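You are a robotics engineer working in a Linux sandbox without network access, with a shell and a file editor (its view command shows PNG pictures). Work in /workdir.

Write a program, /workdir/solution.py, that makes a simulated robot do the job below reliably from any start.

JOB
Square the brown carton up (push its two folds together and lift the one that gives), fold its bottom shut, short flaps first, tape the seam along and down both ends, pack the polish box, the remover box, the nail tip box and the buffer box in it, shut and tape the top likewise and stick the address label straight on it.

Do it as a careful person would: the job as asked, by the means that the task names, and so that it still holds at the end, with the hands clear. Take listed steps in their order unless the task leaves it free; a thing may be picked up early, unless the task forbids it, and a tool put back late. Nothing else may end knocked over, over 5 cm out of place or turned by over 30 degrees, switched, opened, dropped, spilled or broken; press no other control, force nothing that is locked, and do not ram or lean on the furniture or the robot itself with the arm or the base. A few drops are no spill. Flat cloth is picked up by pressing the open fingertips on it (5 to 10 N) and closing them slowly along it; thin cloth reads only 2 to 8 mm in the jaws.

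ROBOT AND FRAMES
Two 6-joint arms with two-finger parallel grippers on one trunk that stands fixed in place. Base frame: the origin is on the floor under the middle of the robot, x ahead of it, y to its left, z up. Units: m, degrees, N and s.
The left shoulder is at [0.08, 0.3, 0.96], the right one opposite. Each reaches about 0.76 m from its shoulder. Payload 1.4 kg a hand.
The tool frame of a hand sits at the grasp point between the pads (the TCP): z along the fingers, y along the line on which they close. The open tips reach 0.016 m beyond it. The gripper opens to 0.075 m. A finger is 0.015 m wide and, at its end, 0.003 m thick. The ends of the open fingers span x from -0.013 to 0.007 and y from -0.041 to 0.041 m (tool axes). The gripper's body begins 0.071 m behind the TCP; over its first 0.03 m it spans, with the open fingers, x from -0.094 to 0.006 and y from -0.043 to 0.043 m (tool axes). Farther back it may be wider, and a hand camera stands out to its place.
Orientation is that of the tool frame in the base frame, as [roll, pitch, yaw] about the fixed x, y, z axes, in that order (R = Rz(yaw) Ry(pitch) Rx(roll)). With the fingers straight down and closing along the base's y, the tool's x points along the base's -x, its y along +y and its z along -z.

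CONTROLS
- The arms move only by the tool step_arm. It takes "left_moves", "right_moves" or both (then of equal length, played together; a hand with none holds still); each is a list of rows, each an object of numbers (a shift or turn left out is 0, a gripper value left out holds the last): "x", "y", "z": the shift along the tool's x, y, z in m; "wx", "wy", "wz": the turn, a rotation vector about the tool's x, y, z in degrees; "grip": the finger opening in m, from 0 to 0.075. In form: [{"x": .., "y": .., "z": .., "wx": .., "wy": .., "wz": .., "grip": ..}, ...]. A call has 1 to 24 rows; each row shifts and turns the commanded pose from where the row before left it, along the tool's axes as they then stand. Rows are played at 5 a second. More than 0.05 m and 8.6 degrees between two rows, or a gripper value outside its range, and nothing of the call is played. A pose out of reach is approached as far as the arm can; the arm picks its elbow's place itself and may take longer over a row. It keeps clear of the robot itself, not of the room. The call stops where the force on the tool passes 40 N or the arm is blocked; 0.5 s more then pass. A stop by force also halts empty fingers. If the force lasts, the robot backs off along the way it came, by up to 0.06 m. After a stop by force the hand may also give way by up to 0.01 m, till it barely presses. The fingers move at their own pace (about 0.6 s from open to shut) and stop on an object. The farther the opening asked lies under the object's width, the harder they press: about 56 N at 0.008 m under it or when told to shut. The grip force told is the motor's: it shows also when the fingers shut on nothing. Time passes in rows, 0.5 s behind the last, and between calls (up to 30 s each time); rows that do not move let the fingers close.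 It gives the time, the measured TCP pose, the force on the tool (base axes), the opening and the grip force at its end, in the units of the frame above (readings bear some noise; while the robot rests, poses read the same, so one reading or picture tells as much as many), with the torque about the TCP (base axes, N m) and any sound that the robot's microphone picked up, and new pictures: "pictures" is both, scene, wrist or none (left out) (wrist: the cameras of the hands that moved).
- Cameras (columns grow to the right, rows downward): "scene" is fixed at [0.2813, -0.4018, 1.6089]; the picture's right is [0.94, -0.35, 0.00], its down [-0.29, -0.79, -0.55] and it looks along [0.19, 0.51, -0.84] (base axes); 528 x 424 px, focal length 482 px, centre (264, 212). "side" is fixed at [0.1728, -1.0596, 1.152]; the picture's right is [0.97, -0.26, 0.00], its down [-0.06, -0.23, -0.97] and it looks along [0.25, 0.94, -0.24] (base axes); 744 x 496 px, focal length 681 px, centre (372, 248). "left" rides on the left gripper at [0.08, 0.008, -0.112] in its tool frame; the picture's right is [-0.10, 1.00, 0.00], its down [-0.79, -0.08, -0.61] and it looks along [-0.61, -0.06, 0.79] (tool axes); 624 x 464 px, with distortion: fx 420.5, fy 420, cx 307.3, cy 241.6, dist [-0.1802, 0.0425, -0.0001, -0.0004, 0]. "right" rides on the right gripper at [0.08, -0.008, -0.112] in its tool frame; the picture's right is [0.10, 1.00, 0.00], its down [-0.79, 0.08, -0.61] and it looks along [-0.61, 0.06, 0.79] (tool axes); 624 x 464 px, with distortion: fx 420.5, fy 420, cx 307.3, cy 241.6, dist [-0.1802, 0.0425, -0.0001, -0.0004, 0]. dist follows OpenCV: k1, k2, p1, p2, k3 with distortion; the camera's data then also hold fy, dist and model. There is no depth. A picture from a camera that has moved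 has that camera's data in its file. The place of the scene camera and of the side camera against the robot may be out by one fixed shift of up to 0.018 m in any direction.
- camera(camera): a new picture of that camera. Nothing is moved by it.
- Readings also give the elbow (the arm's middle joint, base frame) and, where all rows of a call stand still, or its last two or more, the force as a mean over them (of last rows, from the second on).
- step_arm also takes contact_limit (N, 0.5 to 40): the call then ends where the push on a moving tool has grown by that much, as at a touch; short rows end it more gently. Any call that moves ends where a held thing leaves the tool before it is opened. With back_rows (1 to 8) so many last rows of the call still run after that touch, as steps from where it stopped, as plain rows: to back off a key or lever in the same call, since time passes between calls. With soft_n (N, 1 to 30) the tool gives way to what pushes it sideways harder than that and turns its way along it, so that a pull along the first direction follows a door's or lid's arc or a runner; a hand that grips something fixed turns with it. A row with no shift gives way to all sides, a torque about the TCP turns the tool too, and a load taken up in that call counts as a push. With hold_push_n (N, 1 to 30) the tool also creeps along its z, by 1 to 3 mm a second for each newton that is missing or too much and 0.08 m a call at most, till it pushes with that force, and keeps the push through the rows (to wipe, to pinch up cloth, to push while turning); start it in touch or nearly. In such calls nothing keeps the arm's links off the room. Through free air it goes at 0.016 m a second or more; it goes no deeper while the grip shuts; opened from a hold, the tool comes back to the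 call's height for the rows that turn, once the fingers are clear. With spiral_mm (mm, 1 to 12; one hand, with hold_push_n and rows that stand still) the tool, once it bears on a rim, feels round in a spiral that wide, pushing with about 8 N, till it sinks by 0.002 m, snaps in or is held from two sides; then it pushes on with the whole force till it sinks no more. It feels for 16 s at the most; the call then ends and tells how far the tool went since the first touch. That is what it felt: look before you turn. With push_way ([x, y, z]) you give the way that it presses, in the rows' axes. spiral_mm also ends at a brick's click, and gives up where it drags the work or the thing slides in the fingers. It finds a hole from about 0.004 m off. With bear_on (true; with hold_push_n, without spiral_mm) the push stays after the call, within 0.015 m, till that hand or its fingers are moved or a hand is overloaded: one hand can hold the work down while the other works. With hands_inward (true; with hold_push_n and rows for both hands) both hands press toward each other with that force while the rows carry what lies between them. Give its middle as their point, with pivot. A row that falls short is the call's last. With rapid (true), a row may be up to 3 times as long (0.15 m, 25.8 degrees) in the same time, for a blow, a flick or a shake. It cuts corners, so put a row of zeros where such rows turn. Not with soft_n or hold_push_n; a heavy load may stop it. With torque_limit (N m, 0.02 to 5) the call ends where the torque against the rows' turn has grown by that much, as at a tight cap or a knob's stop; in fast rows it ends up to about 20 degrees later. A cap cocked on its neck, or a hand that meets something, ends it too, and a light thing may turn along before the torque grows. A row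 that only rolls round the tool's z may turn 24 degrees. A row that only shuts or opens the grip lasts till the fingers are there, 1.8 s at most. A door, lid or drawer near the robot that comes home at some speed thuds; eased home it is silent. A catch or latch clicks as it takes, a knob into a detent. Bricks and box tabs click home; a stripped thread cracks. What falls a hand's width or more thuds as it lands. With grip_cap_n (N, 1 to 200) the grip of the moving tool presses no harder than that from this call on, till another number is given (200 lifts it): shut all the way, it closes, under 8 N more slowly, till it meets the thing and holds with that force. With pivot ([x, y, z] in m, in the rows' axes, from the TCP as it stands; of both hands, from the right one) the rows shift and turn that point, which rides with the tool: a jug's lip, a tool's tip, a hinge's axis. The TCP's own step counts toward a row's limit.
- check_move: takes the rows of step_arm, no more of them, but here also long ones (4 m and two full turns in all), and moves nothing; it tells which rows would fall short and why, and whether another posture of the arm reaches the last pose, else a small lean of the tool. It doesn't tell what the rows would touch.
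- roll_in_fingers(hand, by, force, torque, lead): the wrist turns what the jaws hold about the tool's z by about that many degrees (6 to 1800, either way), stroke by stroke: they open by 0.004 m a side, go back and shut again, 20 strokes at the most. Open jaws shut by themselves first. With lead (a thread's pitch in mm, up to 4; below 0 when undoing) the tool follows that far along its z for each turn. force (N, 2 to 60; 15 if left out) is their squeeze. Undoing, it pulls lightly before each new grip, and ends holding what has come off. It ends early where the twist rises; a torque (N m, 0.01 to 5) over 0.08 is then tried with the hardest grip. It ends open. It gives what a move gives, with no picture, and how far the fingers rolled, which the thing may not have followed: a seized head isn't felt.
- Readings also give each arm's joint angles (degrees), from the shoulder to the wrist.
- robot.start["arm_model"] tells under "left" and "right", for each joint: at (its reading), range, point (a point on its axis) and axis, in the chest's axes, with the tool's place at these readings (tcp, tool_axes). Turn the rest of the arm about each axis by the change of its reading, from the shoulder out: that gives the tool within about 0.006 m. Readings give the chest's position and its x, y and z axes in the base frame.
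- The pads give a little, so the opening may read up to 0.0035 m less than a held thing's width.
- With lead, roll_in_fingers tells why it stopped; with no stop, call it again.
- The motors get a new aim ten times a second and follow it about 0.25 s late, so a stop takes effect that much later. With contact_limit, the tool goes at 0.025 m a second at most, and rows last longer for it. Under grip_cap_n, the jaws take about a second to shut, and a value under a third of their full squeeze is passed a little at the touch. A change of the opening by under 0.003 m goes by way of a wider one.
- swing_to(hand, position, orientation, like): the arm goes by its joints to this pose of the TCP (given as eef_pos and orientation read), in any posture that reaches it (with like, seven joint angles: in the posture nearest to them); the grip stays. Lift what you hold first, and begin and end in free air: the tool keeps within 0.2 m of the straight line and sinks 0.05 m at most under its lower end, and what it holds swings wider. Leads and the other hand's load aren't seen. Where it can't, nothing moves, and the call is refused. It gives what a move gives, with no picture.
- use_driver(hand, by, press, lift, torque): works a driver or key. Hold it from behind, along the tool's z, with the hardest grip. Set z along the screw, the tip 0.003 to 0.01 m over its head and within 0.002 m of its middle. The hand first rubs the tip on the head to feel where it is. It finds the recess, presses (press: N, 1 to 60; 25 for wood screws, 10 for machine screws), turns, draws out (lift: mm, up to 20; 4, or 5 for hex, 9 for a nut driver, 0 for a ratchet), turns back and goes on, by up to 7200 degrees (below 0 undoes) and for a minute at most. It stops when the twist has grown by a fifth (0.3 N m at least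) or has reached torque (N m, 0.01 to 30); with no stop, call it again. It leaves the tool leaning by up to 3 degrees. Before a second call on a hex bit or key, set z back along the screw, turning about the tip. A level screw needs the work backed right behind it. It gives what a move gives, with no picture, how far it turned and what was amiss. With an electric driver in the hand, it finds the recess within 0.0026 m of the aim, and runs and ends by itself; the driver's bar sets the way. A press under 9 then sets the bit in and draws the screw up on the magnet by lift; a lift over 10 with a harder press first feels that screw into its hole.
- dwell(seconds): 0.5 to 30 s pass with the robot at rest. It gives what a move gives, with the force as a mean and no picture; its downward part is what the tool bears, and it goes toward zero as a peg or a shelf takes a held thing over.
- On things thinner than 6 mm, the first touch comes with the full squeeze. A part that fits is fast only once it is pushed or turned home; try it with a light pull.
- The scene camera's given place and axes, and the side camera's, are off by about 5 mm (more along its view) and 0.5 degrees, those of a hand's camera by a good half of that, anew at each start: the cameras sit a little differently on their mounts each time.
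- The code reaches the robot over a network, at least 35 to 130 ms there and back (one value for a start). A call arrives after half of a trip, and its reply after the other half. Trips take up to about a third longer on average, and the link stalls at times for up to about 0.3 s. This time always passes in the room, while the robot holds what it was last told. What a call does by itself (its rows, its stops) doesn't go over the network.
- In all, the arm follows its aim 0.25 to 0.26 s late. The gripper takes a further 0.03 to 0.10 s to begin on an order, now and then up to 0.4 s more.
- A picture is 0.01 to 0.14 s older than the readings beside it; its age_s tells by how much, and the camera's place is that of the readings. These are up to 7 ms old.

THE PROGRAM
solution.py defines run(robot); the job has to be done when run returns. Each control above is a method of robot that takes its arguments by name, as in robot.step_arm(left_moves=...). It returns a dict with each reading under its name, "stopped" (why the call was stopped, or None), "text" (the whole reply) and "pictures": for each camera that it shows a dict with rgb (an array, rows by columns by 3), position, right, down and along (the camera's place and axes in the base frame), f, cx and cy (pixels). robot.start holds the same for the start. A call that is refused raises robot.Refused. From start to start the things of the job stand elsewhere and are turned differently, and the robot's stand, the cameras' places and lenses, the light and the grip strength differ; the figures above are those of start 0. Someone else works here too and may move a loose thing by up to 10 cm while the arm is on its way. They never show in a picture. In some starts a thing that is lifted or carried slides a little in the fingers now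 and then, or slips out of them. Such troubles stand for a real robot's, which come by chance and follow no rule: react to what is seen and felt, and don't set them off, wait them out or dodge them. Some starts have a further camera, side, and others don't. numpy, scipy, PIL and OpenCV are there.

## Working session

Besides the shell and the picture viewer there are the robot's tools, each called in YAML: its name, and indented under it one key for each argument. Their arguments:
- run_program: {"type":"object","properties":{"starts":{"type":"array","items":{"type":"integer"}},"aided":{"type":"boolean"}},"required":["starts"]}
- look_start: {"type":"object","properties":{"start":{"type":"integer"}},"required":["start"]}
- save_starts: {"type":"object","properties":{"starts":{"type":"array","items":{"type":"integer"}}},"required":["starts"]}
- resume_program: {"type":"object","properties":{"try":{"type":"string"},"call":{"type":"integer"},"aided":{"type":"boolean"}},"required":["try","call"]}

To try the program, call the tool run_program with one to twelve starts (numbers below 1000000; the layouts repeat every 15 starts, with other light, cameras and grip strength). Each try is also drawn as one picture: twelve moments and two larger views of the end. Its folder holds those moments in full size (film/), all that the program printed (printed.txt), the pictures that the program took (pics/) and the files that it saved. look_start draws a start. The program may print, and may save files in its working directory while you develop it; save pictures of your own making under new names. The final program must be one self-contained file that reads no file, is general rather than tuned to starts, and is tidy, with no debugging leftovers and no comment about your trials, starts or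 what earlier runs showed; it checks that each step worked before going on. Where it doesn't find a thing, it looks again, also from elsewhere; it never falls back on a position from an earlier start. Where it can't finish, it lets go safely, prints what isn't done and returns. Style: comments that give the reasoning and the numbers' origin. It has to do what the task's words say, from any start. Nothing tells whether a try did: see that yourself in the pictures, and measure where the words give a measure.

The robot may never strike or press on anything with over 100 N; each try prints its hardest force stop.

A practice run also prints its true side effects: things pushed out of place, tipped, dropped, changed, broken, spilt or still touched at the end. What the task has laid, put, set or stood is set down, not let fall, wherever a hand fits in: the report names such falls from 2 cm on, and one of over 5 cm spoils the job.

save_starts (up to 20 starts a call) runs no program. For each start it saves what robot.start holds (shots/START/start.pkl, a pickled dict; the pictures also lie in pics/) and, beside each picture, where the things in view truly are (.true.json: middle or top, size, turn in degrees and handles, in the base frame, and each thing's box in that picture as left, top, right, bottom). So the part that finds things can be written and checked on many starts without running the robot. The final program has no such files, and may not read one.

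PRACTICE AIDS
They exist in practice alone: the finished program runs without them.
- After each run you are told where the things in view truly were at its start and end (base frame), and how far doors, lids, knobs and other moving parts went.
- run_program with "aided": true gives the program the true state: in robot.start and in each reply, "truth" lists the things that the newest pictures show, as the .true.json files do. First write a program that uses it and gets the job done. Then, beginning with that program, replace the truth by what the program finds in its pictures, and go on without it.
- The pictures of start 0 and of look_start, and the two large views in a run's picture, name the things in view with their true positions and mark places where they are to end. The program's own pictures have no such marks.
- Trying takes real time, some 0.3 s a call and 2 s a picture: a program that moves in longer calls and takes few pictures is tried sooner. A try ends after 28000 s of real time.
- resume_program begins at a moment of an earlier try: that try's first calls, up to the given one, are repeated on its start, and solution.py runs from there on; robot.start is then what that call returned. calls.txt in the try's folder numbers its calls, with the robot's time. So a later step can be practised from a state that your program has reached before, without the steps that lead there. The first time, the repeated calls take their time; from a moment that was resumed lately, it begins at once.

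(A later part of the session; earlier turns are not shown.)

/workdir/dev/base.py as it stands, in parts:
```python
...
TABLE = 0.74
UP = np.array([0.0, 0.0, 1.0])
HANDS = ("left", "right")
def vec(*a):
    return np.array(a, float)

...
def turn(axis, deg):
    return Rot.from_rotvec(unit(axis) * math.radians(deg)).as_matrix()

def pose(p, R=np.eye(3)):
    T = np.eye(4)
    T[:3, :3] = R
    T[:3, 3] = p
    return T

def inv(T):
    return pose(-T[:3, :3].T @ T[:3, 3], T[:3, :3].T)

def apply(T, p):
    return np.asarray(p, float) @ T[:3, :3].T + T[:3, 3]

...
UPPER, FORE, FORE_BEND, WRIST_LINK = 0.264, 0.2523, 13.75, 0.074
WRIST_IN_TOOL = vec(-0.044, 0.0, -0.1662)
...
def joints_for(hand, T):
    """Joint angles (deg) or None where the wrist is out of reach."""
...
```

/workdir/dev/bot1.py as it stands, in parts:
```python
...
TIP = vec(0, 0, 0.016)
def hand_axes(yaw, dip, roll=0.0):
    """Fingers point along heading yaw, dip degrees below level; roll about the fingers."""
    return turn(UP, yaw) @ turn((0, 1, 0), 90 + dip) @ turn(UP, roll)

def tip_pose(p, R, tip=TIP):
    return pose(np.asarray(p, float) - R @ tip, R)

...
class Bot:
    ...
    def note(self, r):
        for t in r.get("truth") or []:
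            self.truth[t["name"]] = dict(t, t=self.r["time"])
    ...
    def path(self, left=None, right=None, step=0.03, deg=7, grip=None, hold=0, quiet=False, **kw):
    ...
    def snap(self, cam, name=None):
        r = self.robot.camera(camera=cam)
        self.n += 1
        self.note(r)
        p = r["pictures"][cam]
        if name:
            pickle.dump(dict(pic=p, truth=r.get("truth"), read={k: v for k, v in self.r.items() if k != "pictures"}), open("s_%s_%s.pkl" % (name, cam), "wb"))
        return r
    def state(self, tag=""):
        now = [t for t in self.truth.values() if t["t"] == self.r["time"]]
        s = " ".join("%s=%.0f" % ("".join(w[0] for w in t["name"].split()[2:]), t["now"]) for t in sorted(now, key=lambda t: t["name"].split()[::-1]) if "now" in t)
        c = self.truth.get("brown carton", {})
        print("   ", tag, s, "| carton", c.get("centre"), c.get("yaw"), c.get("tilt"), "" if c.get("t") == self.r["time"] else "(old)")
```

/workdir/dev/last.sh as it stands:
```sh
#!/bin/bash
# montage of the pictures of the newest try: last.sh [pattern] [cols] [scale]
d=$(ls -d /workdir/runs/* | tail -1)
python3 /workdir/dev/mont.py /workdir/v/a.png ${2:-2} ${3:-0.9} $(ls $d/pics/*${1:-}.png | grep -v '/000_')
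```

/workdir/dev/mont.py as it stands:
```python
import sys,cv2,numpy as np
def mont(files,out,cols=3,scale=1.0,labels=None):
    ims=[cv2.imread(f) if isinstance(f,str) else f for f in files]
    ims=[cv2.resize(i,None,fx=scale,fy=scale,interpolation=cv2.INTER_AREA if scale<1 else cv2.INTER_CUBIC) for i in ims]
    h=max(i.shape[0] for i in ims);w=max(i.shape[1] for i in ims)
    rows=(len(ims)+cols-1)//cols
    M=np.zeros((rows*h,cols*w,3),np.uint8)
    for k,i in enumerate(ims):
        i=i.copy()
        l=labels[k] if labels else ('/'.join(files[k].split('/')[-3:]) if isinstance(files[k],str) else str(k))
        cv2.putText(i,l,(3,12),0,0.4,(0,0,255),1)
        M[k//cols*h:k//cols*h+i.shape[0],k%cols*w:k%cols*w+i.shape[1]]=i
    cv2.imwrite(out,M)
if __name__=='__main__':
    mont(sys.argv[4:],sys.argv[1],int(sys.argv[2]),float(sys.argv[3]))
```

View /workdir/v/a.png

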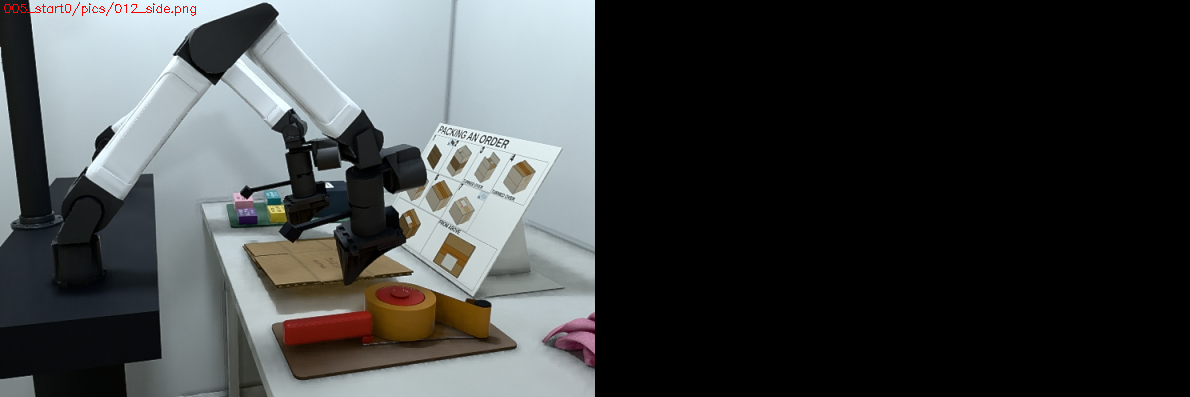

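```bash
cd /workdir; cat >> dev/bot1.py <<'E'

def chain(hand, q):
    """TCP pose, and a point and the axis of each joint."""
    s = 1.0 if hand == "left" else -1.0
    Y = vec(0, 1, 0)
    T = pose((0.06, 0.3 * s, 0.96)); pts = []; axes = []
    for shift, axis, a in (((0, 0, 0), -s * UP, q[0]), ((0.02, 0, 0), Y, q[1]), ((0, 0, UPPER), Y, q[2] - FORE_BEND), ((0, 0, FORE), Y, q[3] + FORE_BEND),
                           ((0, 0, WRIST_LINK), vec(-s, 0, 0), q[4] - 90), ((0, 0, 0), -s * UP, q[5])):
        T = T @ pose(shift, turn(axis, a))
        pts.append(T[:3, 3]); axes.append(T[:3, :3] @ axis)
    return T @ pose(-WRIST_IN_TOOL), np.array(pts), np.array(axes)

STIFF = vec(80, 80, 80, 17, 17, 17)
def pushing(hand, T, force, at=TIP):
    q = joints_for(hand, T)
    _, pts, axes = chain(hand, q)
    tau = np.einsum("ij,ij->i", axes, np.cross(apply(T, at) - pts, force))
    return chain(hand, q + np.degrees(tau / STIFF))[0]

def loads(b, h):
    q = np.delete(b.r[h + "_joint angles"], 2)
    T, pts, axes = chain(h, q)
    F = np.array(b.r.get(h + "_mean force", b.r[h + "_ft_force"]))
    tau = np.einsum("ij,ij->i", axes, np.cross(T[:3, 3] - pts, F) + b.r[h + "_wrist_torque"])
    print("      ", h, "F", F, "dq", np.round(joints_for(h, b.T(h)) - joints_for(h, b.cmd[h]), 1), "tau", np.round(tau, 2))
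E
cat > dev/e2.py <<'E'

def run(robot):
    b = Bot(robot)
    c = b.truth["brown carton"]
    C = pose((c["centre"][0], c["centre"][1], TABLE), turn(UP, c["yaw"] + 90))   # x: tube axis, y: length
    X = vec(1, 0, 0)
    def L(y, z, lean, f=0): return pushing("left", C @ tip_pose((0, y, z), turn(X, -lean) @ hand_axes(0, 80)), C[:3, :3] @ vec(0, -f, 0))
    def R(y, z, lean, f=0): return pushing("right", C @ tip_pose((0, y, z), turn(X, lean) @ hand_axes(0, 80)), C[:3, :3] @ vec(0, f, 0))
    def at(h): return apply(inv(C), apply(b.T(h), TIP))
    zl = at("left")[2] + 0.001; zr = at("right")[2] + 0.001
    for f, z in ((3, 0), (8, 0), (12, 0), (12, 0.012), (16, 0.012), (20, 0.012), (25, 0.012), (30, 0.012)):
        b.path(left=L(0.104, zl, 5, f), right=R(-0.255, zr + z, 5, f), step=0.005, hold=2, quiet=True); loads(b, "left"); loads(b, "right"); b.state(f)
        if b.truth["brown carton left wall"]["now"] > 5: break
    b.snap("side")
    if b.truth["brown carton left wall"]["now"] < 5: return
    def arc(a, r=0.135, lean=30): return R(-0.105 - r * math.cos(math.radians(a)) - 0.005 * math.sin(math.radians(a)), zr + r * math.sin(math.radians(a)), lean)
    b.path(right=[arc(a) for a in (45, 55, 65)], left=[L(0.105, zl, l) for l in (12, 20, 30)], step=0.012, quiet=True); b.state()
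    b.path(right=[arc(a) for a in (75, 90)], left=[L(0.105, zl, l) for l in (33, 36)], step=0.012); b.state()
    b.snap("side")
E
cat dev/base.py dev/cam.py dev/bot1.py dev/e2.py > solution.py; python3 -c "
exec(open('solution.py').read())
st=pickle.load(open('shots/5/start.pkl','rb'))
for h in HANDS:
  q=vec(20,30,70,40,60,50); print(joints_for(h,chain(h,q)[0]))
"
```

```text
[20. 30. 70. 40. 60. 50.]
[20. 30. 70. 40. 60. 50.]
```

resume_program:
  try: "004_start0"
  call: 4
  aided: true

```text
start 0: the program ran to its end; ended at 24 s after 9 calls; force stops 0; side effects: none; picture: runs/006_start0/film.png
truly, at the start (base frame, m): brown carton middle [0.474, 0.01, 0.742], turned -90.0 degrees; polish box middle [0.404, 0.431, 0.763], turned -95.0 degrees; brown carton inside top [0.432, 0.01, 0.818], turned -90.0 degrees; remover box middle [0.486, 0.424, 0.765], turned -95.0 degrees; nail tip box middle [0.394, 0.309, 0.757], turned -95.0 degrees; buffer box middle [0.476, 0.302, 0.759], turned -95.0 degrees; address label middle [0.59, 0.341, 0.821], turned -95.0 degrees; brown carton front bottom flap middle [0.388, 0.01, 0.742], turned to 0.0 degrees (shut 90.0, open 0.0); brown carton left bottom flap middle [0.392, 0.04, 0.748], turned to 0.0 degrees (shut 90.0, open 0.0); brown carton back bottom flap middle [0.388, -0.14, 0.751], turned to 0.0 degrees (shut 90.0, open 0.0); brown carton right bottom flap middle [0.392, -0.17, 0.744], turned to -0.0 degrees (shut 90.0, open 0.0); brown carton left wall middle [0.474, 0.04, 0.748], turned to 2.0 degrees (shut 90.0, open 0.0); brown carton back wall middle [0.475, -0.14, 0.751], turned to 178.0 degrees (shut 90.0, open 0.0); brown carton right wall middle [0.475, -0.17, 0.744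], turned to 2.0 degrees (shut 90.0, open 0.0); green work board middle [0.524, 0.366, 0.743], turned -95.0 degrees; brown carton left top flap middle [0.557, 0.04, 0.748], turned to 0.0 degrees (shut 90.0, open 0.0)
truly, at the end (base frame, m): brown carton middle [0.464, 0.06, 0.742], turned -89.0 degrees; polish box middle [0.404, 0.431, 0.763], turned -95.0 degrees; brown carton inside top [0.422, 0.059, 0.818], turned -89.0 degrees; remover box middle [0.486, 0.424, 0.765], turned -95.0 degrees; nail tip box middle [0.394, 0.309, 0.757], turned -95.0 degrees; buffer box middle [0.476, 0.302, 0.759], turned -95.0 degrees; address label middle [0.59, 0.341, 0.821], turned -95.0 degrees; brown carton right wall middle [0.468, -0.121, 0.744], turned to 2.0 degrees (shut 90.0, open 0.0); brown carton back wall middle [0.467, -0.09, 0.751], turned to 178.0 degrees (shut 90.0, open 0.0); brown carton right bottom flap middle [0.386, -0.122, 0.744], turned to 0.0 degrees (shut 90.0, open 0.0); brown carton back bottom flap middle [0.381, -0.092, 0.751], turned to 0.1 degrees (shut 90.0, open 0.0); brown carton back top flap middle [0.554, -0.088, 0.751], turned to 0.1 degrees (shut 90.0, open 0.0); brown carton left wall middle [0.463, 0.09, 0.748], turned to 2.0 degrees (shut 90.0, open 0.0); brown carton front bottom flap middle [0.378, 0.058, 0.742], turned to 0.1 degrees (shut 90.0, open 0.0); brown carton front top flap middle [0.55, 0.062, 0.742], turned to 0.2 degrees (shut 90.0, open 0.0); brown carton left bottom flap middle [0.381, 0.088, 0.748], turned to 0.1 degrees (shut 90.0, open 0.0)
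truly, parts that move: brown carton front bottom flap turns from 90 (shut) to 0 (open) degrees: 0 at the start, 0 to 0.1 on the way, 0.1 at the end; brown carton left bottom flap turns from 90 (shut) to 0 (open) degrees: 0 at the start, 0 to 0.1 on the way, 0.1 at the end; brown carton back bottom flap turns from 90 (shut) to 0 (open) degrees: 0 at the start, 0 to 0.1 on the way, 0.1 at the end; brown carton right bottom flap turns from 90 (shut) to 0 (open) degrees: -0 at the start, -0 to -0 on the way, 0 at the end; brown carton left wall turns from 90 (shut) to 0 (open) degrees: 2 at the start, 2 to 2 on the way, 2 at the end; brown carton back wall turns from 90 (shut) to 0 (open) degrees: 178 at the start, 178 to 178 on the way, 178 at the end; brown carton right wall turns from 90 (shut) to 0 (open) degrees: 2 at the start, 2 to 2 on the way, 2 at the end; brown carton left top flap turns from 90 (shut) to 0 (open) degrees: 0 at the start, 0 to 0 on the way, -0 at the end
-0.4 -0.1 -0.   1.8  2.6 -1.2] tau [-1.84  0.9   1.31  0.8   0.71 -0.23]
       right F [-1.49 -4.45  0.44] dq [-0.3  0.4 -0.3  0.5  2.8 -1.3] tau [-1.7   0.18  0.62  0.44  0.63 -0.23]
    3 bbf=0 lbf=0 rbf=-0 ltf=0 bw=178 lw=2 rw=2 | carton [0.473, 0.011, 0.742] -90.0 0 
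       left F [ 1.61  9.91 -0.06] dq [-0.9  0.3 -0.1  4.4  6.9 -2.3] tau [-4.42  0.58  0.97  0.66  1.72 -0.39]
       right F [ -0.3  -11.05   1.11] dq [-0.9  0.2  0.2  0.9  6.9 -2.6] tau [-4.6  -0.11  0.39  0.39  1.82 -0.39]
    8 bbf=0 lbf=0 rbf=-0 ltf=0 bw=178 lw=2 rw=2 | carton [0.471, 0.011, 0.742] -90.0 0 
       left F [-1.86 16.92 -0.42] dq [-1.2  0.5 -0.2  7.1 10.6 -3.4] tau [-6.62  1.96  3.31  2.18  2.59 -0.63]
       right F [ -1.03 -16.23   0.04] dq [-1.2  0.1  0.3  1.9 10.5 -3.2] tau [-6.69  0.63  1.22  0.77  2.67 -0.55]
    12 bbf=0 lbf=0 rbf=-0 ltf=0 bw=178 lw=2 rw=2 | carton [0.467, 0.012, 0.743] -89.0 0 
       left F [-1.12 15.77 -0.95] dq [-1.2  0.6 -0.2  7.1 10.6 -3.4] tau [-6.26  1.92  2.97  1.86  2.48 -0.61]
       right F [  0.7  -15.58  -0.75] dq [-1.   0.4  0.   2.  10.8 -3.1] tau [-6.48  0.58  0.7   0.35  2.63 -0.59]
    12 bbf=0 lbf=0 rbf=-0 ltf=0 bw=178 lw=2 rw=2 | carton [0.467, 0.012, 0.746] -89.0 1 
       left F [-0.9  21.72 -1.58] dq [-1.4  0.7 -0.1  9.9 13.9 -4.4] tau [-8.64  2.7   4.06  2.52  3.41 -0.83]
       right F [  0.08 -21.77   0.56] dq [-1.4  0.2  0.2  2.8 14.5 -3.8] tau [-9.01  0.4   1.11  0.79  3.62 -0.77]
    16 bbf=0 lbf=0 rbf=-0 ltf=0 bw=178 lw=2 rw=2 | carton [0.463, 0.012, 0.748] -89.0 2 
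       left F [-0.86  1.06  0.16] dq [-0.2  0.5 -0.6  0.3  0.3 -0.5] tau [-0.2   0.17  0.42  0.31  0.08 -0.04]
       right F [ 0.68 -0.13  0.17] dq [ 0.   0.1  0.3 -0.1  0.3 -0.3] tau [-0.14 -0.19 -0.28 -0.16  0.06 -0.01]
    20 bbf=0 fbf=0 lbf=0 rbf=0 ftf=0 ltf=-0 bw=178 lw=2 rw=2 | carton [0.464, 0.06, 0.742] -89.0 0 
       left F [ 0.03  0.11 -0.66] dq [ 0.  -0.1  0.3  0.2  0.4 -0.2] tau [-0.09  0.35  0.23  0.07  0.1   0.01]
       right F [-0.25 -0.39 -0.13] dq [ 0.1  0.   0.4 -0.4  0.1 -0.1] tau [-0.1   0.12  0.16  0.09  0.06 -0.03]
    25 bbf=0 fbf=0 rbf=0 btf=0 ftf=0 ltf=-0 bw=178 lw=2 rw=2 | carton [0.464, 0.06, 0.742] -89.0 0 
       left F [-0.33  0.27 -0.48] dq [ 0.   0.2 -0.4  0.6  0.3 -0.1] tau [ 0.01  0.33  0.3   0.15  0.04 -0.03]
       right F [-0.65 -0.17  0.34] dq [ 0.  -0.   0.6 -0.6  0.1 -0.2] tau [ 0.07 -0.05  0.14  0.12 -0.02 -0.04]
    30 bbf=0 fbf=0 lbf=0 rbf=0 btf=0 ftf=0 bw=178 lw=2 rw=2 | carton [0.464, 0.06, 0.742] -89.0 0
```

```bash
cd /workdir; dev/last.sh "" 2 0.8
```

```text
(no output)
```

View /workdir/v/a.png

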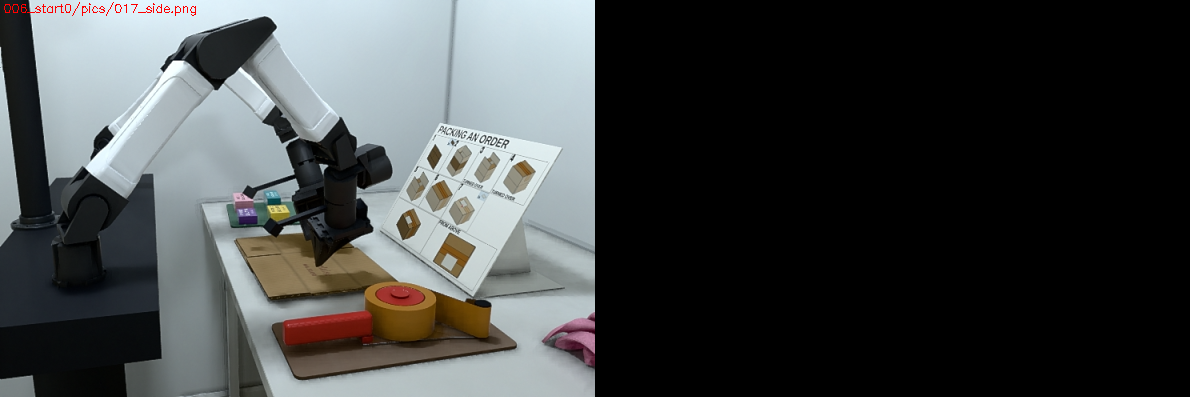

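```bash
cd /workdir; sed -i 's/^STIFF = .*/STIFF = vec(330, 330, 330, 14.3, 14.3, 11.5)/' dev/bot1.py; cat > dev/e2.py <<'E'

def run(robot):
    b = Bot(robot)
    c = b.truth["brown carton"]
    C = pose((c["centre"][0], c["centre"][1], TABLE), turn(UP, c["yaw"] + 90))   # x: tube axis, y: length
    X = vec(1, 0, 0)
    def L(y, z, lean, f=0, d=0): return pushing("left", C @ tip_pose((0, y, z), turn(X, -lean) @ hand_axes(0, 84)), C[:3, :3] @ vec(0, -f, -d))
    def R(y, z, lean, f=0): return pushing("right", C @ tip_pose((0, y, z), turn(X, lean) @ hand_axes(0, 84)), C[:3, :3] @ vec(0, f, 0))
    def at(h): return apply(inv(C), apply(b.T(h), TIP))
    b.path(left=L(0.125, 0.012, 28), right=R(-0.268, 0.012, -3), quiet=True)
    b.path(left=L(0.125, -0.02, 28), contact_limit=5, step=0.004)
    b.path(right=R(-0.268, -0.02, -3), contact_limit=5, step=0.004)
    zl = at("left")[2]; zr = at("right")[2] + 0.002
    for f, z in ((1, 0), (5, 0), (10, 0), (10, 0.005), (14, 0.005), (18, 0.007), (22, 0.009), (26, 0.012), (30, 0.012)):
        b.path(left=L(0.106, zl, 28, f, 2), right=R(-0.258, zr + z, -3, f), step=0.005, hold=2, quiet=True); print(f, at("left"), at("right"), b.r["left_mean force"], b.r["right_mean force"]); b.state(f)
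        if b.truth["brown carton left wall"]["now"] > 5: break
    b.snap("side"); b.snap("left"); b.snap("right")
    if b.truth["brown carton left wall"]["now"] < 5: return
    def arc(a, r=0.135, lean=30): return R(-0.105 - r * math.cos(math.radians(a)) - 0.005 * math.sin(math.radians(a)), zr + r * math.sin(math.radians(a)), lean)
    b.path(right=[arc(a) for a in (45, 55, 65)], left=[L(0.105, zl, l) for l in (28, 28, 30)], step=0.012, quiet=True); b.state()
    b.path(right=[arc(a) for a in (75, 90)], left=[L(0.105, zl, l) for l in (33, 36)], step=0.012); b.state()
    b.snap("side")
E
cat dev/base.py dev/cam.py dev/bot1.py dev/e2.py > solution.py
```

```text
(no output)
```

resume_program:
  try: "004_start0"
  call: 4
  aided: true

```text
start 0: the program ran to its end; ended at 30 s after 17 calls; force stops 0; side effects: order right is still touched; order left is still touched; picture: runs/007_start0/film.png
truly, at the start (base frame, m): brown carton middle [0.474, 0.01, 0.742], turned -90.0 degrees; polish box middle [0.404, 0.431, 0.763], turned -95.0 degrees; brown carton inside top [0.432, 0.01, 0.818], turned -90.0 degrees; remover box middle [0.486, 0.424, 0.765], turned -95.0 degrees; nail tip box middle [0.394, 0.309, 0.757], turned -95.0 degrees; buffer box middle [0.476, 0.302, 0.759], turned -95.0 degrees; address label middle [0.59, 0.341, 0.821], turned -95.0 degrees; brown carton front bottom flap middle [0.388, 0.01, 0.742], turned to 0.0 degrees (shut 90.0, open 0.0); brown carton left bottom flap middle [0.392, 0.04, 0.748], turned to 0.0 degrees (shut 90.0, open 0.0); brown carton back bottom flap middle [0.388, -0.14, 0.751], turned to 0.0 degrees (shut 90.0, open 0.0); brown carton right bottom flap middle [0.392, -0.17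, 0.744], turned to -0.0 degrees (shut 90.0, open 0.0); brown carton left wall middle [0.474, 0.04, 0.748], turned to 2.0 degrees (shut 90.0, open 0.0); brown carton back wall middle [0.475, -0.14, 0.751], turned to 178.0 degrees (shut 90.0, open 0.0); brown carton right wall middle [0.475, -0.17, 0.744], turned to 2.0 degrees (shut 90.0, open 0.0); green work board middle [0.524, 0.366, 0.743], turned -95.0 degrees; brown carton left top flap middle [0.557, 0.04, 0.748], turned to 0.0 degrees (shut 90.0, open 0.0)
truly, at the end (base frame, m): brown carton middle [0.475, 0.018, 0.763], turned -91.0 degrees; polish box middle [0.404, 0.431, 0.763], turned -95.0 degrees; remover box middle [0.486, 0.424, 0.765], turned -95.0 degrees; nail tip box middle [0.394, 0.309, 0.757], turned -95.0 degrees; buffer box middle [0.476, 0.302, 0.759], turned -95.0 degrees; address label middle [0.59, 0.341, 0.821], turned -95.0 degrees; brown carton right wall middle [0.474, -0.1, 0.858], turned to 69.2 degrees (shut 90.0, open 0.0); brown carton left wall middle [0.476, 0.11, 0.82], turned to 69.2 degrees (shut 90.0, open 0.0); brown carton right bottom flap middle [0.391, -0.099, 0.857], turned to -0.0 degrees (shut 90.0, open 0.0); brown carton right top flap middle [0.556, -0.101, 0.858], turned to -0.0 degrees (shut 90.0, open 0.0); brown carton left bottom flap middle [0.393, 0.111, 0.819], turned to 0.0 degrees (shut 90.0, open 0.0); brown carton back wall middle [0.474, -0.008, 0.914], turned to 110.8 degrees (shut 90.0, open 0.0); brown carton left top flap middle [0.558, 0.109, 0.82], turned to 0.0 degrees (shut 90.0, open 0.0); brown carton back bottom flap middle [0.388, -0.007, 0.914], turned to 0.0 degrees (shut 90.0, open 0.0); brown carton back top flap middle [0.56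, -0.009, 0.915], turned to 0.0 degrees (shut 90.0, open 0.0); brown carton front bottom flap middle [0.389, 0.019, 0.763], turned to 0.2 degrees (shut 90.0, open 0.0)
truly, parts that move: brown carton front bottom flap turns from 90 (shut) to 0 (open) degrees: 0 at the start, 0 to 0.2 on the way, 0.2 at the end; brown carton left bottom flap turns from 90 (shut) to 0 (open) degrees: 0 at the start, 0 to 0 on the way, 0 at the end; brown carton back bottom flap turns from 90 (shut) to 0 (open) degrees: 0 at the start, 0 to 0 on the way, 0 at the end; brown carton right bottom flap turns from 90 (shut) to 0 (open) degrees: -0 at the start, -0 to -0 on the way, -0 at the end; brown carton left wall turns from 90 (shut) to 0 (open) degrees: 2 at the start, 2 to 69.2 on the way, 69.2 at the end; brown carton back wall turns from 90 (shut) to 0 (open) degrees: 178 at the start, 110.8 to 178 on the way, 110.8 at the end; brown carton right wall turns from 90 (shut) to 0 (open) degrees: 2 at the start, 2 to 69.2 on the way, 69.2 at the end; brown carton left top flap turns from 90 (shut) to 0 (open) degrees: 0 at the start, 0 to 0 on the way, 0 at the end
#2 L t=11 tip [0.475 0.135 0.74 ] err [ 1.  0. 20.] 0.2d F [1.3, 0.6, 0.7] w 0.0003 stopped in row 5 (left hand): the force on the tool changed by as much 
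#3 R t=13 tip [ 0.475 -0.258  0.74 ] err [ 1. -0. 20.] 0.5d F [-1.3, 0.0, 2.2] w 0.0002 stopped in row 6 (right hand): the force on the tool changed by as muc 
1 [ 0.0003  0.1063 -0.0002] [ 0.0009 -0.2553  0.0016] [0.1, 1.02, 1.94] [-0.06, -1.03, -0.19]
    1 bbf=0 lbf=0 rbf=-0 ltf=0 bw=178 lw=2 rw=2 | carton [0.475, 0.013, 0.742] -90.0 0 
5 [-0.0001  0.1049  0.0003] [ 0.0003 -0.2539  0.0021] [-0.7, 4.69, 0.6] [-1.63, -3.77, 0.12]
    5 bbf=0 lbf=0 rbf=-0 ltf=0 bw=178 lw=2 rw=2 | carton [0.475, 0.013, 0.742] -90.0 0 
10 [-0.0005  0.1034  0.0006] [ 0.0005 -0.2521  0.0019] [-1.51, 8.76, -0.19] [-1.05, -8.5, 0.38]
    10 bbf=0 lbf=0 rbf=-0 ltf=0 bw=178 lw=2 rw=2 | carton [0.475, 0.013, 0.742] -90.0 0 
10 [-0.0005  0.1033  0.0005] [ 0.0009 -0.2521  0.0045] [-1.15, 8.8, 0.19] [1.19, -7.75, -1.04]
    10 bbf=0 lbf=0 rbf=-0 ltf=0 bw=178 lw=2 rw=2 | carton [0.475, 0.013, 0.743] -90.0 0 
14 [-0.0004  0.1026  0.0008] [ 0.0004 -0.2505  0.0063] [1.24, 11.06, 1.68] [-1.05, -11.39, 0.13]
    14 bbf=0 lbf=0 rbf=-0 ltf=0 bw=178 lw=2 rw=2 | carton [0.475, 0.013, 0.743] -90.0 1 
18 [-0.0005  0.1009  0.0017] [-0.0004 -0.2495  0.0071] [-1.85, 15.78, -0.72] [0.39, -14.91, -0.51]
    18 bbf=0 lbf=0 rbf=-0 ltf=0 bw=178 lw=2 rw=2 | carton [0.475, 0.013, 0.744] -90.0 1 
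22 [0.0017 0.0995 0.0019] [ 0.0003 -0.2483  0.0098] [-1.17, 18.33, -0.18] [1.06, -17.74, 0.56]
    22 bbf=0 lbf=0 rbf=-0 ltf=0 bw=178 lw=2 rw=2 | carton [0.477, 0.012, 0.744] -91.0 1 
26 [0.0029 0.0985 0.0023] [ 0.0001 -0.247   0.0136] [-1.39, 20.72, 0.1] [1.52, -20.52, 0.69]
    26 bbf=0 lbf=0 rbf=-0 ltf=0 bw=174 lw=6 rw=6 | carton [0.478, 0.012, 0.742] -91.0 0 
     bbf=0 fbf=0 lbf=0 rbf=-0 btf=0 ltf=0 bw=121 lw=59 rw=59 | carton [0.476, 0.017, 0.742] -91.0 0 
#16 L t=30 tip [0.475 0.12  0.74 ] err [1. 5. 0.] 1.6d F [-0.6, 2.3, 1.9] w 0.0003  
#16 R t=30 tip [ 0.473 -0.106  0.874] err [-1. -5. -2.] 1.2d F [-1.4, -2.2, 0.4] w 0.0002  
     bbf=0 fbf=0 lbf=0 rbf=-0 btf=0 ltf=0 bw=111 lw=69 rw=69 | carton [0.475, 0.018, 0.763] -91.0 11
```

```bash
cd /workdir; dev/last.sh "" 2 0.9
```

```text
(no output)
```

View /workdir/v/a.png

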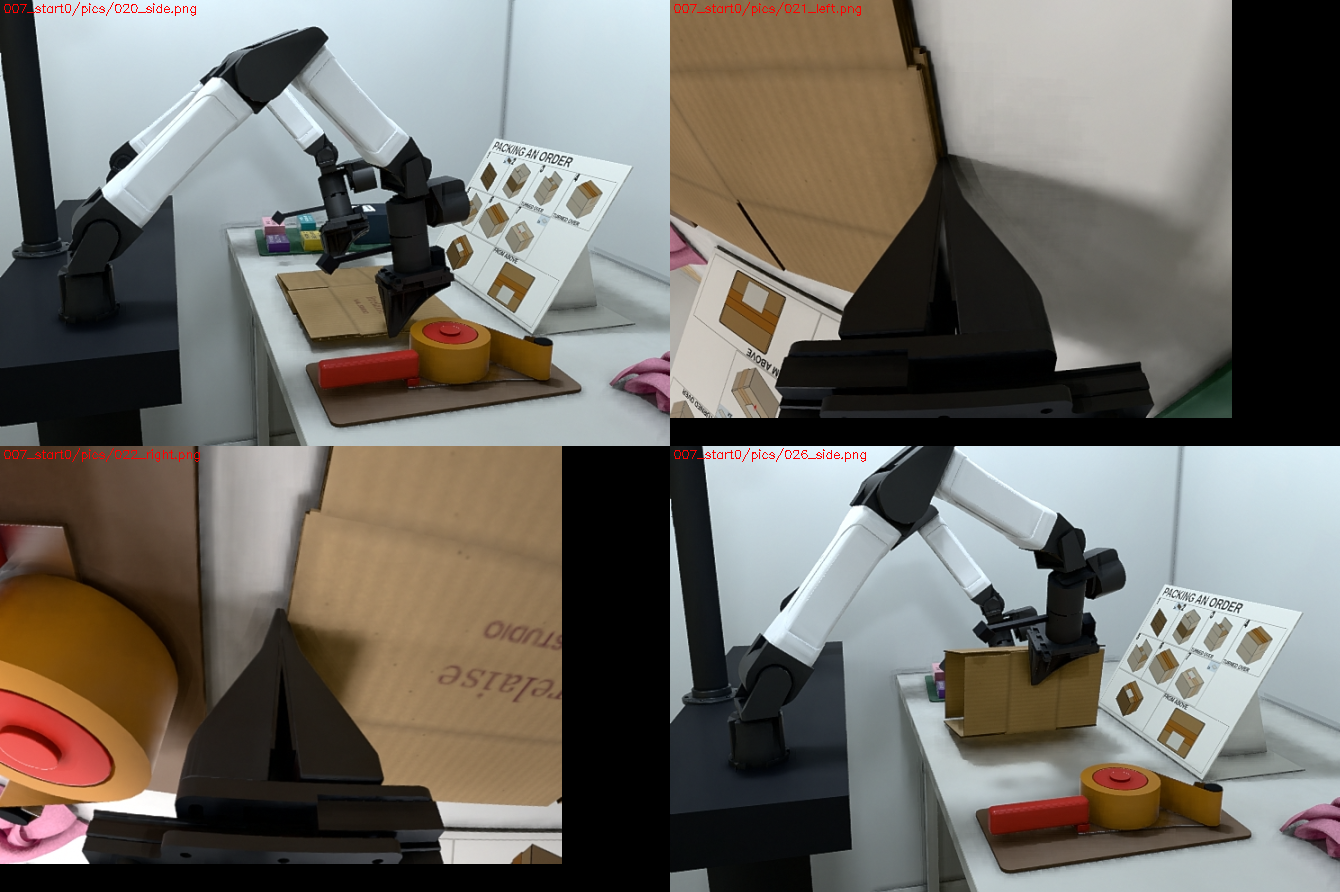

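```bash
cd /workdir; tail -3 runs/007_start0/calls.txt; cat > dev/e2.py <<'E'

def run(robot):
    b = Bot(robot)
    c = b.truth["brown carton"]
    C = pose((0.475, 0.014, TABLE), turn(UP, 0))   # x: tube axis, y: length
    X = vec(1, 0, 0)
    def L(y, z, lean, f=0, d=0): return pushing("left", C @ tip_pose((0, y, z), turn(X, -lean) @ hand_axes(0, 84)), C[:3, :3] @ vec(0, -f, -d))
    def R(y, z, lean, f=0): return pushing("right", C @ tip_pose((0, y, z), turn(X, lean) @ hand_axes(0, 84)), C[:3, :3] @ vec(0, f, 0))
    def at(h): return apply(inv(C), apply(b.T(h), TIP))
    def arc(a, r=0.10): return R(-0.105 - r * math.cos(math.radians(a)) - 0.005 * math.sin(math.radians(a)), 0.003 + r * math.sin(math.radians(a)), max(0, 125 - a))
    for top in (90, 110, 125, 140):
        b.path(right=[arc(a) for a in np.linspace(70, top, 5)], left=L(0.105, 0, min(62, top - 60)), step=0.012, hold=3, quiet=True); b.state("at %d" % top); print(b.r["right_mean force"], b.r["left_mean force"])
        b.path(right=[arc(a) for a in np.linspace(top, top - 50, 5)], step=0.012, quiet=True); b.state("released")
    b.snap("side")
    for i in range(3):
        b.r = robot.dwell(seconds=10); b.note(b.r); b.state("dwell")
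E
cat dev/base.py dev/cam.py dev/bot1.py dev/e2.py > solution.py
```

```text
19 28.3 s step_arm
20 29.9 s step_arm
21 29.9 s camera
```

resume_program:
  try: "007_start0"
  call: 21
  aided: true

```text
start 0: the program ran to its end; ended at 89 s after 12 calls; force stops 0; side effects: order left is still touched; order label feed is still touched; order right is still touched; picture: runs/008_start0/film.png
truly, at the start (base frame, m): brown carton middle [0.474, 0.01, 0.742], turned -90.0 degrees; polish box middle [0.404, 0.431, 0.763], turned -95.0 degrees; brown carton inside top [0.432, 0.01, 0.818], turned -90.0 degrees; remover box middle [0.486, 0.424, 0.765], turned -95.0 degrees; nail tip box middle [0.394, 0.309, 0.757], turned -95.0 degrees; buffer box middle [0.476, 0.302, 0.759], turned -95.0 degrees; address label middle [0.59, 0.341, 0.821], turned -95.0 degrees; brown carton front bottom flap middle [0.388, 0.01, 0.742], turned to 0.0 degrees (shut 90.0, open 0.0); brown carton left bottom flap middle [0.392, 0.04, 0.748], turned to 0.0 degrees (shut 90.0, open 0.0); brown carton back bottom flap middle [0.388, -0.14, 0.751], turned to 0.0 degrees (shut 90.0, open 0.0); brown carton right bottom flap middle [0.392, -0.17, 0.744], turned to -0.0 degrees (shut 90.0, open 0.0); brown carton left wall middle [0.474, 0.04, 0.748], turned to 2.0 degrees (shut 90.0, open 0.0); brown carton back wall middle [0.475, -0.14, 0.751], turned to 178.0 degrees (shut 90.0, open 0.0); brown carton right wall middle [0.475, -0.17, 0.744], turned to 2.0 degrees (shut 90.0, open 0.0); green work board middle [0.524, 0.366, 0.743], turned -95.0 degrees; brown carton left top flap middle [0.557, 0.04, 0.748], turned to 0.0 degrees (shut 90.0, open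 0.0)
truly, at the end (base frame, m): brown carton middle [0.485, 0.026, 0.797], turned -85.0 degrees; polish box middle [0.404, 0.431, 0.763], turned -95.0 degrees; brown carton inside top [0.44, 0.063, 0.862], turned -85.0 degrees; remover box middle [0.487, 0.424, 0.765], turned -95.0 degrees; nail tip box middle [0.394, 0.309, 0.757], turned -95.0 degrees; buffer box middle [0.477, 0.302, 0.759], turned -95.0 degrees; address label middle [0.591, 0.341, 0.821], turned -94.0 degrees; brown carton right wall middle [0.495, -0.095, 0.921], turned to 32.9 degrees (shut 90.0, open 0.0); brown carton left wall middle [0.481, 0.086, 0.812], turned to 32.9 degrees (shut 90.0, open 0.0); brown carton right bottom flap middle [0.413, -0.102, 0.921], turned to 0.0 degrees (shut 90.0, open 0.0); brown carton back wall middle [0.49, -0.036, 0.936], turned to 147.1 degrees (shut 90.0, open 0.0); brown carton left bottom flap middle [0.399, 0.079, 0.812], turned to 0.0 degrees (shut 90.0, open 0.0); brown carton left top flap middle [0.563, 0.092, 0.812], turned to 0.0 degrees (shut 90.0, open 0.0); brown carton back bottom flap middle [0.404, -0.042, 0.936], turned to 0.0 degrees (shut 90.0, open 0.0); brown carton right top flap middle [0.577, -0.088, 0.921], turned to 1.2 degrees (shut 90.0, open 0.0); brown carton front bottom flap middle [0.399, 0.019, 0.797], turned to 0.3 degrees (shut 90.0, open 0.0)
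truly, parts that move: brown carton front bottom flap turns from 90 (shut) to 0 (open) degrees: 0 at the start, 0 to 0.3 on the way, 0.3 at the end; brown carton left bottom flap turns from 90 (shut) to 0 (open) degrees: 0 at the start, 0 to 0 on the way, 0 at the end; brown carton back bottom flap turns from 90 (shut) to 0 (open) degrees: 0 at the start, 0 to 0 on the way, 0 at the end; brown carton right bottom flap turns from 90 (shut) to 0 (open) degrees: -0 at the start, -0 to -0 on the way, 0 at the end; brown carton left wall turns from 90 (shut) to 0 (open) degrees: 2 at the start, 2 to 69.2 on the way, 32.9 at the end; brown carton back wall turns from 90 (shut) to 0 (open) degrees: 178 at the start, 110.8 to 178 on the way, 147.1 at the end; brown carton right wall turns from 90 (shut) to 0 (open) degrees: 2 at the start, 2 to 69.2 on the way, 32.9 at the end; brown carton left top flap turns from 90 (shut) to 0 (open) degrees: 0 at the start, 0 to 0 on the way, 0 at the end
    at 90 fbf=0 lbf=0 rbf=-0 ftf=0 ltf=0 rtf=-0 bw=115 lw=65 rw=65 | carton [0.476, 0.019, 0.771] -90.0 15 
[-0.98, -1.8, 0.38] [-0.44, 4.55, 3.67]
    released bbf=0 lbf=0 rbf=-0 btf=0 ltf=0 rtf=0 bw=147 lw=33 rw=33 | carton [0.475, 0.014, 0.754] -90.0 7 
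    at 110 fbf=0 lbf=0 rbf=-0 ftf=0 ltf=0 rtf=1 bw=136 lw=44 rw=44 | carton [0.478, 0.041, 0.816] -89.0 44 
[-0.51, -0.16, 0.36] [0.19, 1.49, 1.54]
    released bbf=0 lbf=0 rbf=-0 btf=0 ltf=0 rtf=1 bw=144 lw=36 rw=36 | carton [0.478, 0.015, 0.763] -89.0 12 
    at 125 fbf=0 lbf=0 rbf=-0 ftf=0 ltf=0 rtf=2 bw=138 lw=42 rw=42 | carton [0.479, 0.064, 0.836] -87.0 61 
[-2.17, -1.16, 0.01] [-2.95, -0.19, 1.34]
    released bbf=0 lbf=0 rbf=-0 btf=0 ltf=0 rtf=1 bw=145 lw=35 rw=35 | carton [0.481, 0.019, 0.78] -88.0 21 
    at 140 bbf=0 fbf=0 lbf=0 rbf=0 ftf=0 ltf=0 bw=141 lw=39 rw=39 | carton [0.486, 0.071, 0.84] -80.0 66 
[-1.95, -1.53, -0.1] [-0.81, 0.37, 1.2]
    released bbf=0 fbf=0 lbf=0 rbf=0 ltf=0 rtf=1 bw=147 lw=33 rw=33 | carton [0.485, 0.026, 0.797] -85.0 32 
    dwell bbf=0 fbf=0 lbf=0 rbf=0 ltf=0 rtf=1 bw=147 lw=33 rw=33 | carton [0.485, 0.026, 0.797] -85.0 32 
    dwell bbf=0 fbf=0 lbf=0 rbf=0 ltf=0 rtf=1 bw=147 lw=33 rw=33 | carton [0.485, 0.026, 0.797] -85.0 32 
    dwell bbf=0 fbf=0 lbf=0 rbf=0 ltf=0 rtf=1 bw=147 lw=33 rw=33 | carton [0.485, 0.026, 0.797] -85.0 32
```

```bash
cd /workdir; cat > dev/e2.py <<'E'

def run(robot):
    b = Bot(robot)
    C = pose((0.478, 0.012, TABLE), turn(UP, 0))   # x: tube axis, y: length
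    X = vec(1, 0, 0)
    def L(y, z, lean, f=0, d=0): return pushing("left", C @ tip_pose((0, y, z), turn(X, -lean) @ hand_axes(0, 84)), C[:3, :3] @ vec(0, -f, -d))
    def R(y, z, lean, f=0): return pushing("right", C @ tip_pose((0, y, z), turn(X, lean) @ hand_axes(0, 84 - 100 * z)), C[:3, :3] @ vec(0, f, 0))
    b.cmd = dict(left=pushing("left", tip_pose((0.474, 0.116, 0.74), turn(X, -28) @ hand_axes(0, 84)), vec(0, -26, -2)), right=pushing("right", tip_pose((0.474, -0.248, 0.754), turn(X, -3) @ hand_axes(0, 84)), vec(0, 26, 0)))
    def sh(a): return -0.12 * min(1, a / 90)
    def arc(a, s, r=0.15): return R(s - 0.111 - r * math.cos(math.radians(a)), r * math.sin(math.radians(a)) - 0.006, -a * 0.15, 2)
    A = (12, 20, 30, 40, 50, 60, 70, 80)
    b.path(right=[arc(a, sh(a)) for a in A], left=[L(0.106 + sh(a), 0.001, 28, 2) for a in A], step=0.012); b.state()
    for top in (90, 105, 120, 130):
        b.path(right=[arc(a, -0.12) for a in np.linspace(top - 30, top, 4)], left=L(0.106 - 0.12, 0.001, min(62, top - 60), 2), step=0.012, hold=3, quiet=True); b.state("at %d" % top); print(b.r["right_mean force"], b.r["left_mean force"])
        if top == 120: b.snap("side")
        b.path(right=[arc(a, -0.12) for a in np.linspace(top, top - 45, 5)], step=0.012, quiet=True); b.state("released")
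    b.snap("side")
    for i in range(2):
        b.r = robot.dwell(seconds=10); b.note(b.r); b.state("dwell")
E
cat dev/base.py dev/cam.py dev/bot1.py dev/e2.py > solution.py
```

```text
(no output)
```

resume_program:
  try: "007_start0"
  call: 15
  aided: true

```text
start 0: the program ran to its end; ended at 81 s after 13 calls; force stops 0; side effects: gun board was pushed out of place; order is still touched; picture: runs/009_start0/film.png
truly, at the start (base frame, m): brown carton middle [0.474, 0.01, 0.742], turned -90.0 degrees; polish box middle [0.404, 0.431, 0.763], turned -95.0 degrees; brown carton inside top [0.432, 0.01, 0.818], turned -90.0 degrees; remover box middle [0.486, 0.424, 0.765], turned -95.0 degrees; nail tip box middle [0.394, 0.309, 0.757], turned -95.0 degrees; buffer box middle [0.476, 0.302, 0.759], turned -95.0 degrees; address label middle [0.59, 0.341, 0.821], turned -95.0 degrees; brown carton front bottom flap middle [0.388, 0.01, 0.742], turned to 0.0 degrees (shut 90.0, open 0.0); brown carton left bottom flap middle [0.392, 0.04, 0.748], turned to 0.0 degrees (shut 90.0, open 0.0); brown carton back bottom flap middle [0.388, -0.14, 0.751], turned to 0.0 degrees (shut 90.0, open 0.0); brown carton right bottom flap middle [0.392, -0.17, 0.744], turned to -0.0 degrees (shut 90.0, open 0.0); brown carton left wall middle [0.474, 0.04, 0.748], turned to 2.0 degrees (shut 90.0, open 0.0); brown carton back wall middle [0.475, -0.14, 0.751], turned to 178.0 degrees (shut 90.0, open 0.0); brown carton right wall middle [0.475, -0.17, 0.744], turned to 2.0 degrees (shut 90.0, open 0.0); green work board middle [0.524, 0.366, 0.743], turned -95.0 degrees; brown carton left top flap middle [0.557, 0.04, 0.748], turned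 to 0.0 degrees (shut 90.0, open 0.0)
truly, at the end (base frame, m): brown carton middle [0.474, -0.101, 0.742], turned -89.0 degrees; polish box middle [0.404, 0.431, 0.763], turned -95.0 degrees; brown carton inside top [0.432, -0.101, 0.818], turned -89.0 degrees; remover box middle [0.486, 0.424, 0.765], turned -95.0 degrees; nail tip box middle [0.394, 0.309, 0.757], turned -95.0 degrees; buffer box middle [0.476, 0.302, 0.759], turned -95.0 degrees; address label middle [0.59, 0.341, 0.821], turned -95.0 degrees; brown carton left wall middle [0.473, -0.07, 0.748], turned to 2.0 degrees (shut 90.0, open 0.0); brown carton left top flap middle [0.556, -0.069, 0.748], turned to 0.0 degrees (shut 90.0, open 0.0); brown carton left bottom flap middle [0.391, -0.072, 0.748], turned to 0.0 degrees (shut 90.0, open 0.0); brown carton front top flap middle [0.56, -0.099, 0.742], turned to 0.0 degrees (shut 90.0, open 0.0); brown carton front bottom flap middle [0.387, -0.102, 0.742], turned to 0.2 degrees (shut 90.0, open 0.0); brown carton back wall middle [0.476, -0.25, 0.751], turned to 178.0 degrees (shut 90.0, open 0.0); brown carton right wall middle [0.477, -0.281, 0.744], turned to 2.0 degrees (shut 90.0, open 0.0); brown carton back bottom flap middle [0.39, -0.252, 0.751], turned to 0.0 degrees (shut 90.0, open 0.0); brown carton back top flap middle [0.563, -0.249, 0.751], turned to 0.0 degrees (shut 90.0, open 0.0)
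truly, parts that move: brown carton front bottom flap turns from 90 (shut) to 0 (open) degrees: 0 at the start, 0 to 0.2 on the way, 0.2 at the end; brown carton left bottom flap turns from 90 (shut) to 0 (open) degrees: 0 at the start, 0 to 0 on the way, 0 at the end; brown carton back bottom flap turns from 90 (shut) to 0 (open) degrees: 0 at the start, 0 to 0 on the way, 0 at the end; brown carton right bottom flap turns from 90 (shut) to 0 (open) degrees: -0 at the start, -0 to 0.1 on the way, 0.1 at the end; brown carton left wall turns from 90 (shut) to 0 (open) degrees: 2 at the start, 2 to 6.5 on the way, 2 at the end; brown carton back wall turns from 90 (shut) to 0 (open) degrees: 178 at the start, 173.5 to 178 on the way, 178 at the end; brown carton right wall turns from 90 (shut) to 0 (open) degrees: 2 at the start, 2 to 6.5 on the way, 2 at the end; brown carton left top flap turns from 90 (shut) to 0 (open) degrees: 0 at the start, 0 to 0 on the way, 0 at the end
#1 L t=30 tip [0.478 0.019 0.742] err [-0. 13. -2.] 3.0d F [-1.6, 8.2, 4.1] w 0.0000  
#1 R t=30 tip [ 0.48  -0.225  0.88 ] err [ 1.  1. -1.] 0.4d F [-2.3, -0.6, -0.4] w 0.0000  
     bbf=0 fbf=0 lbf=0 btf=0 ftf=0 ltf=0 bw=178 lw=2 rw=2 | carton [0.475, -0.081, 0.742] -89.0 0 
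    at 90 bbf=0 fbf=0 lbf=0 btf=0 ftf=0 ltf=0 bw=178 lw=2 rw=2 | carton [0.474, -0.094, 0.742] -89.0 0 
[-1.87, -0.54, -0.18] [-0.88, 7.09, 5.77]
    released fbf=0 lbf=0 rbf=0 ftf=0 ltf=0 bw=178 lw=2 rw=2 | carton [0.474, -0.094, 0.742] -89.0 0 
    at 105 bbf=0 fbf=0 lbf=0 btf=0 ftf=0 ltf=0 bw=178 lw=2 rw=2 | carton [0.474, -0.097, 0.742] -89.0 0 
[-1.52, -0.96, -0.5] [-0.77, 6.67, 4.7]
    released bbf=0 fbf=0 lbf=0 rbf=0 ftf=0 ltf=0 bw=178 lw=2 rw=2 | carton [0.474, -0.098, 0.742] -89.0 0 
    at 120 bbf=0 fbf=0 lbf=0 btf=0 ftf=0 ltf=0 bw=178 lw=2 rw=2 | carton [0.474, -0.099, 0.742] -89.0 0 
[-1.54, -1.13, -0.1] [-1.22, 5.3, 1.91]
    released bbf=0 fbf=0 lbf=0 btf=0 ftf=0 ltf=0 bw=178 lw=2 rw=2 | carton [0.474, -0.099, 0.742] -89.0 0 
    at 130 bbf=0 fbf=0 lbf=0 btf=0 ftf=0 ltf=0 bw=178 lw=2 rw=2 | carton [0.474, -0.1, 0.742] -89.0 0 
[0.45, 0.24, 0.16] [0.14, 5.75, 1.39]
    released bbf=0 fbf=0 lbf=0 btf=0 ftf=0 ltf=0 bw=178 lw=2 rw=2 | carton [0.474, -0.1, 0.742] -89.0 0 
    dwell bbf=0 fbf=0 lbf=0 btf=0 ftf=0 ltf=0 bw=178 lw=2 rw=2 | carton [0.474, -0.1, 0.742] -89.0 0 
    dwell bbf=0 fbf=0 lbf=0 btf=0 ftf=0 ltf=0 bw=178 lw=2 rw=2 | carton [0.474, -0.101, 0.742] -89.0 0
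```

```bash
cd /workdir; dev/last.sh "" 2 0.8
```

```text
(no output)
```

View /workdir/v/a.png

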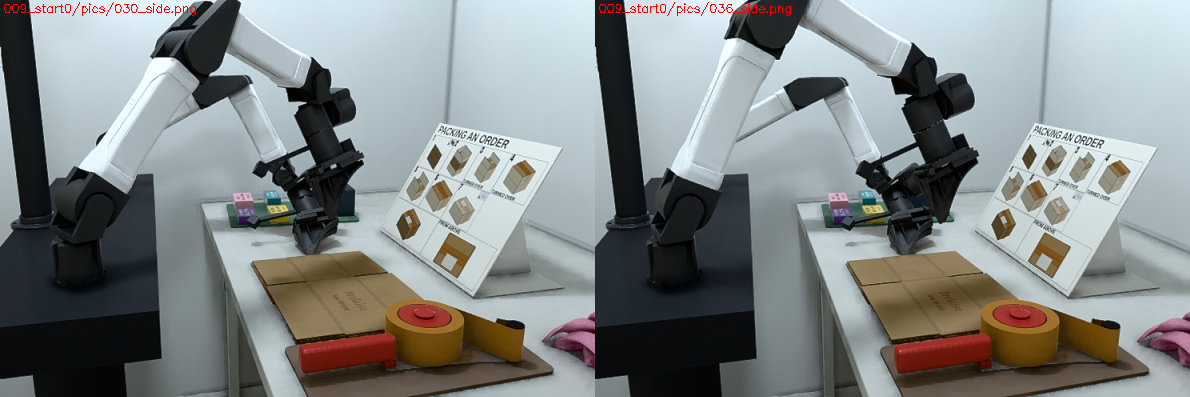

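```bash
cd /workdir; python3 - <<'E'
s=open('dev/e2.py').read()
s=s.replace("-a * 0.15, 2)","-a * 0.15, ff(a))").replace("0.001, 28, 2) for a in A","0.001, 28, ff(a), 1) for a in A").replace("A = (12, 20,","A = (9, 12, 16, 22,")
s=s.replace("    def sh(a): return -0.12 * min(1, a / 90)","    def sh(a): return -0.12 * min(1, 1 - math.cos(math.radians(a)))\n    def ff(a): return min(26, 0.25 / (0.09 * math.sin(math.radians(min(a, 90)))))")
open('dev/e2.py','w').write(s)
E
cat dev/base.py dev/cam.py dev/bot1.py dev/e2.py > solution.py
```

```text
(no output)
```

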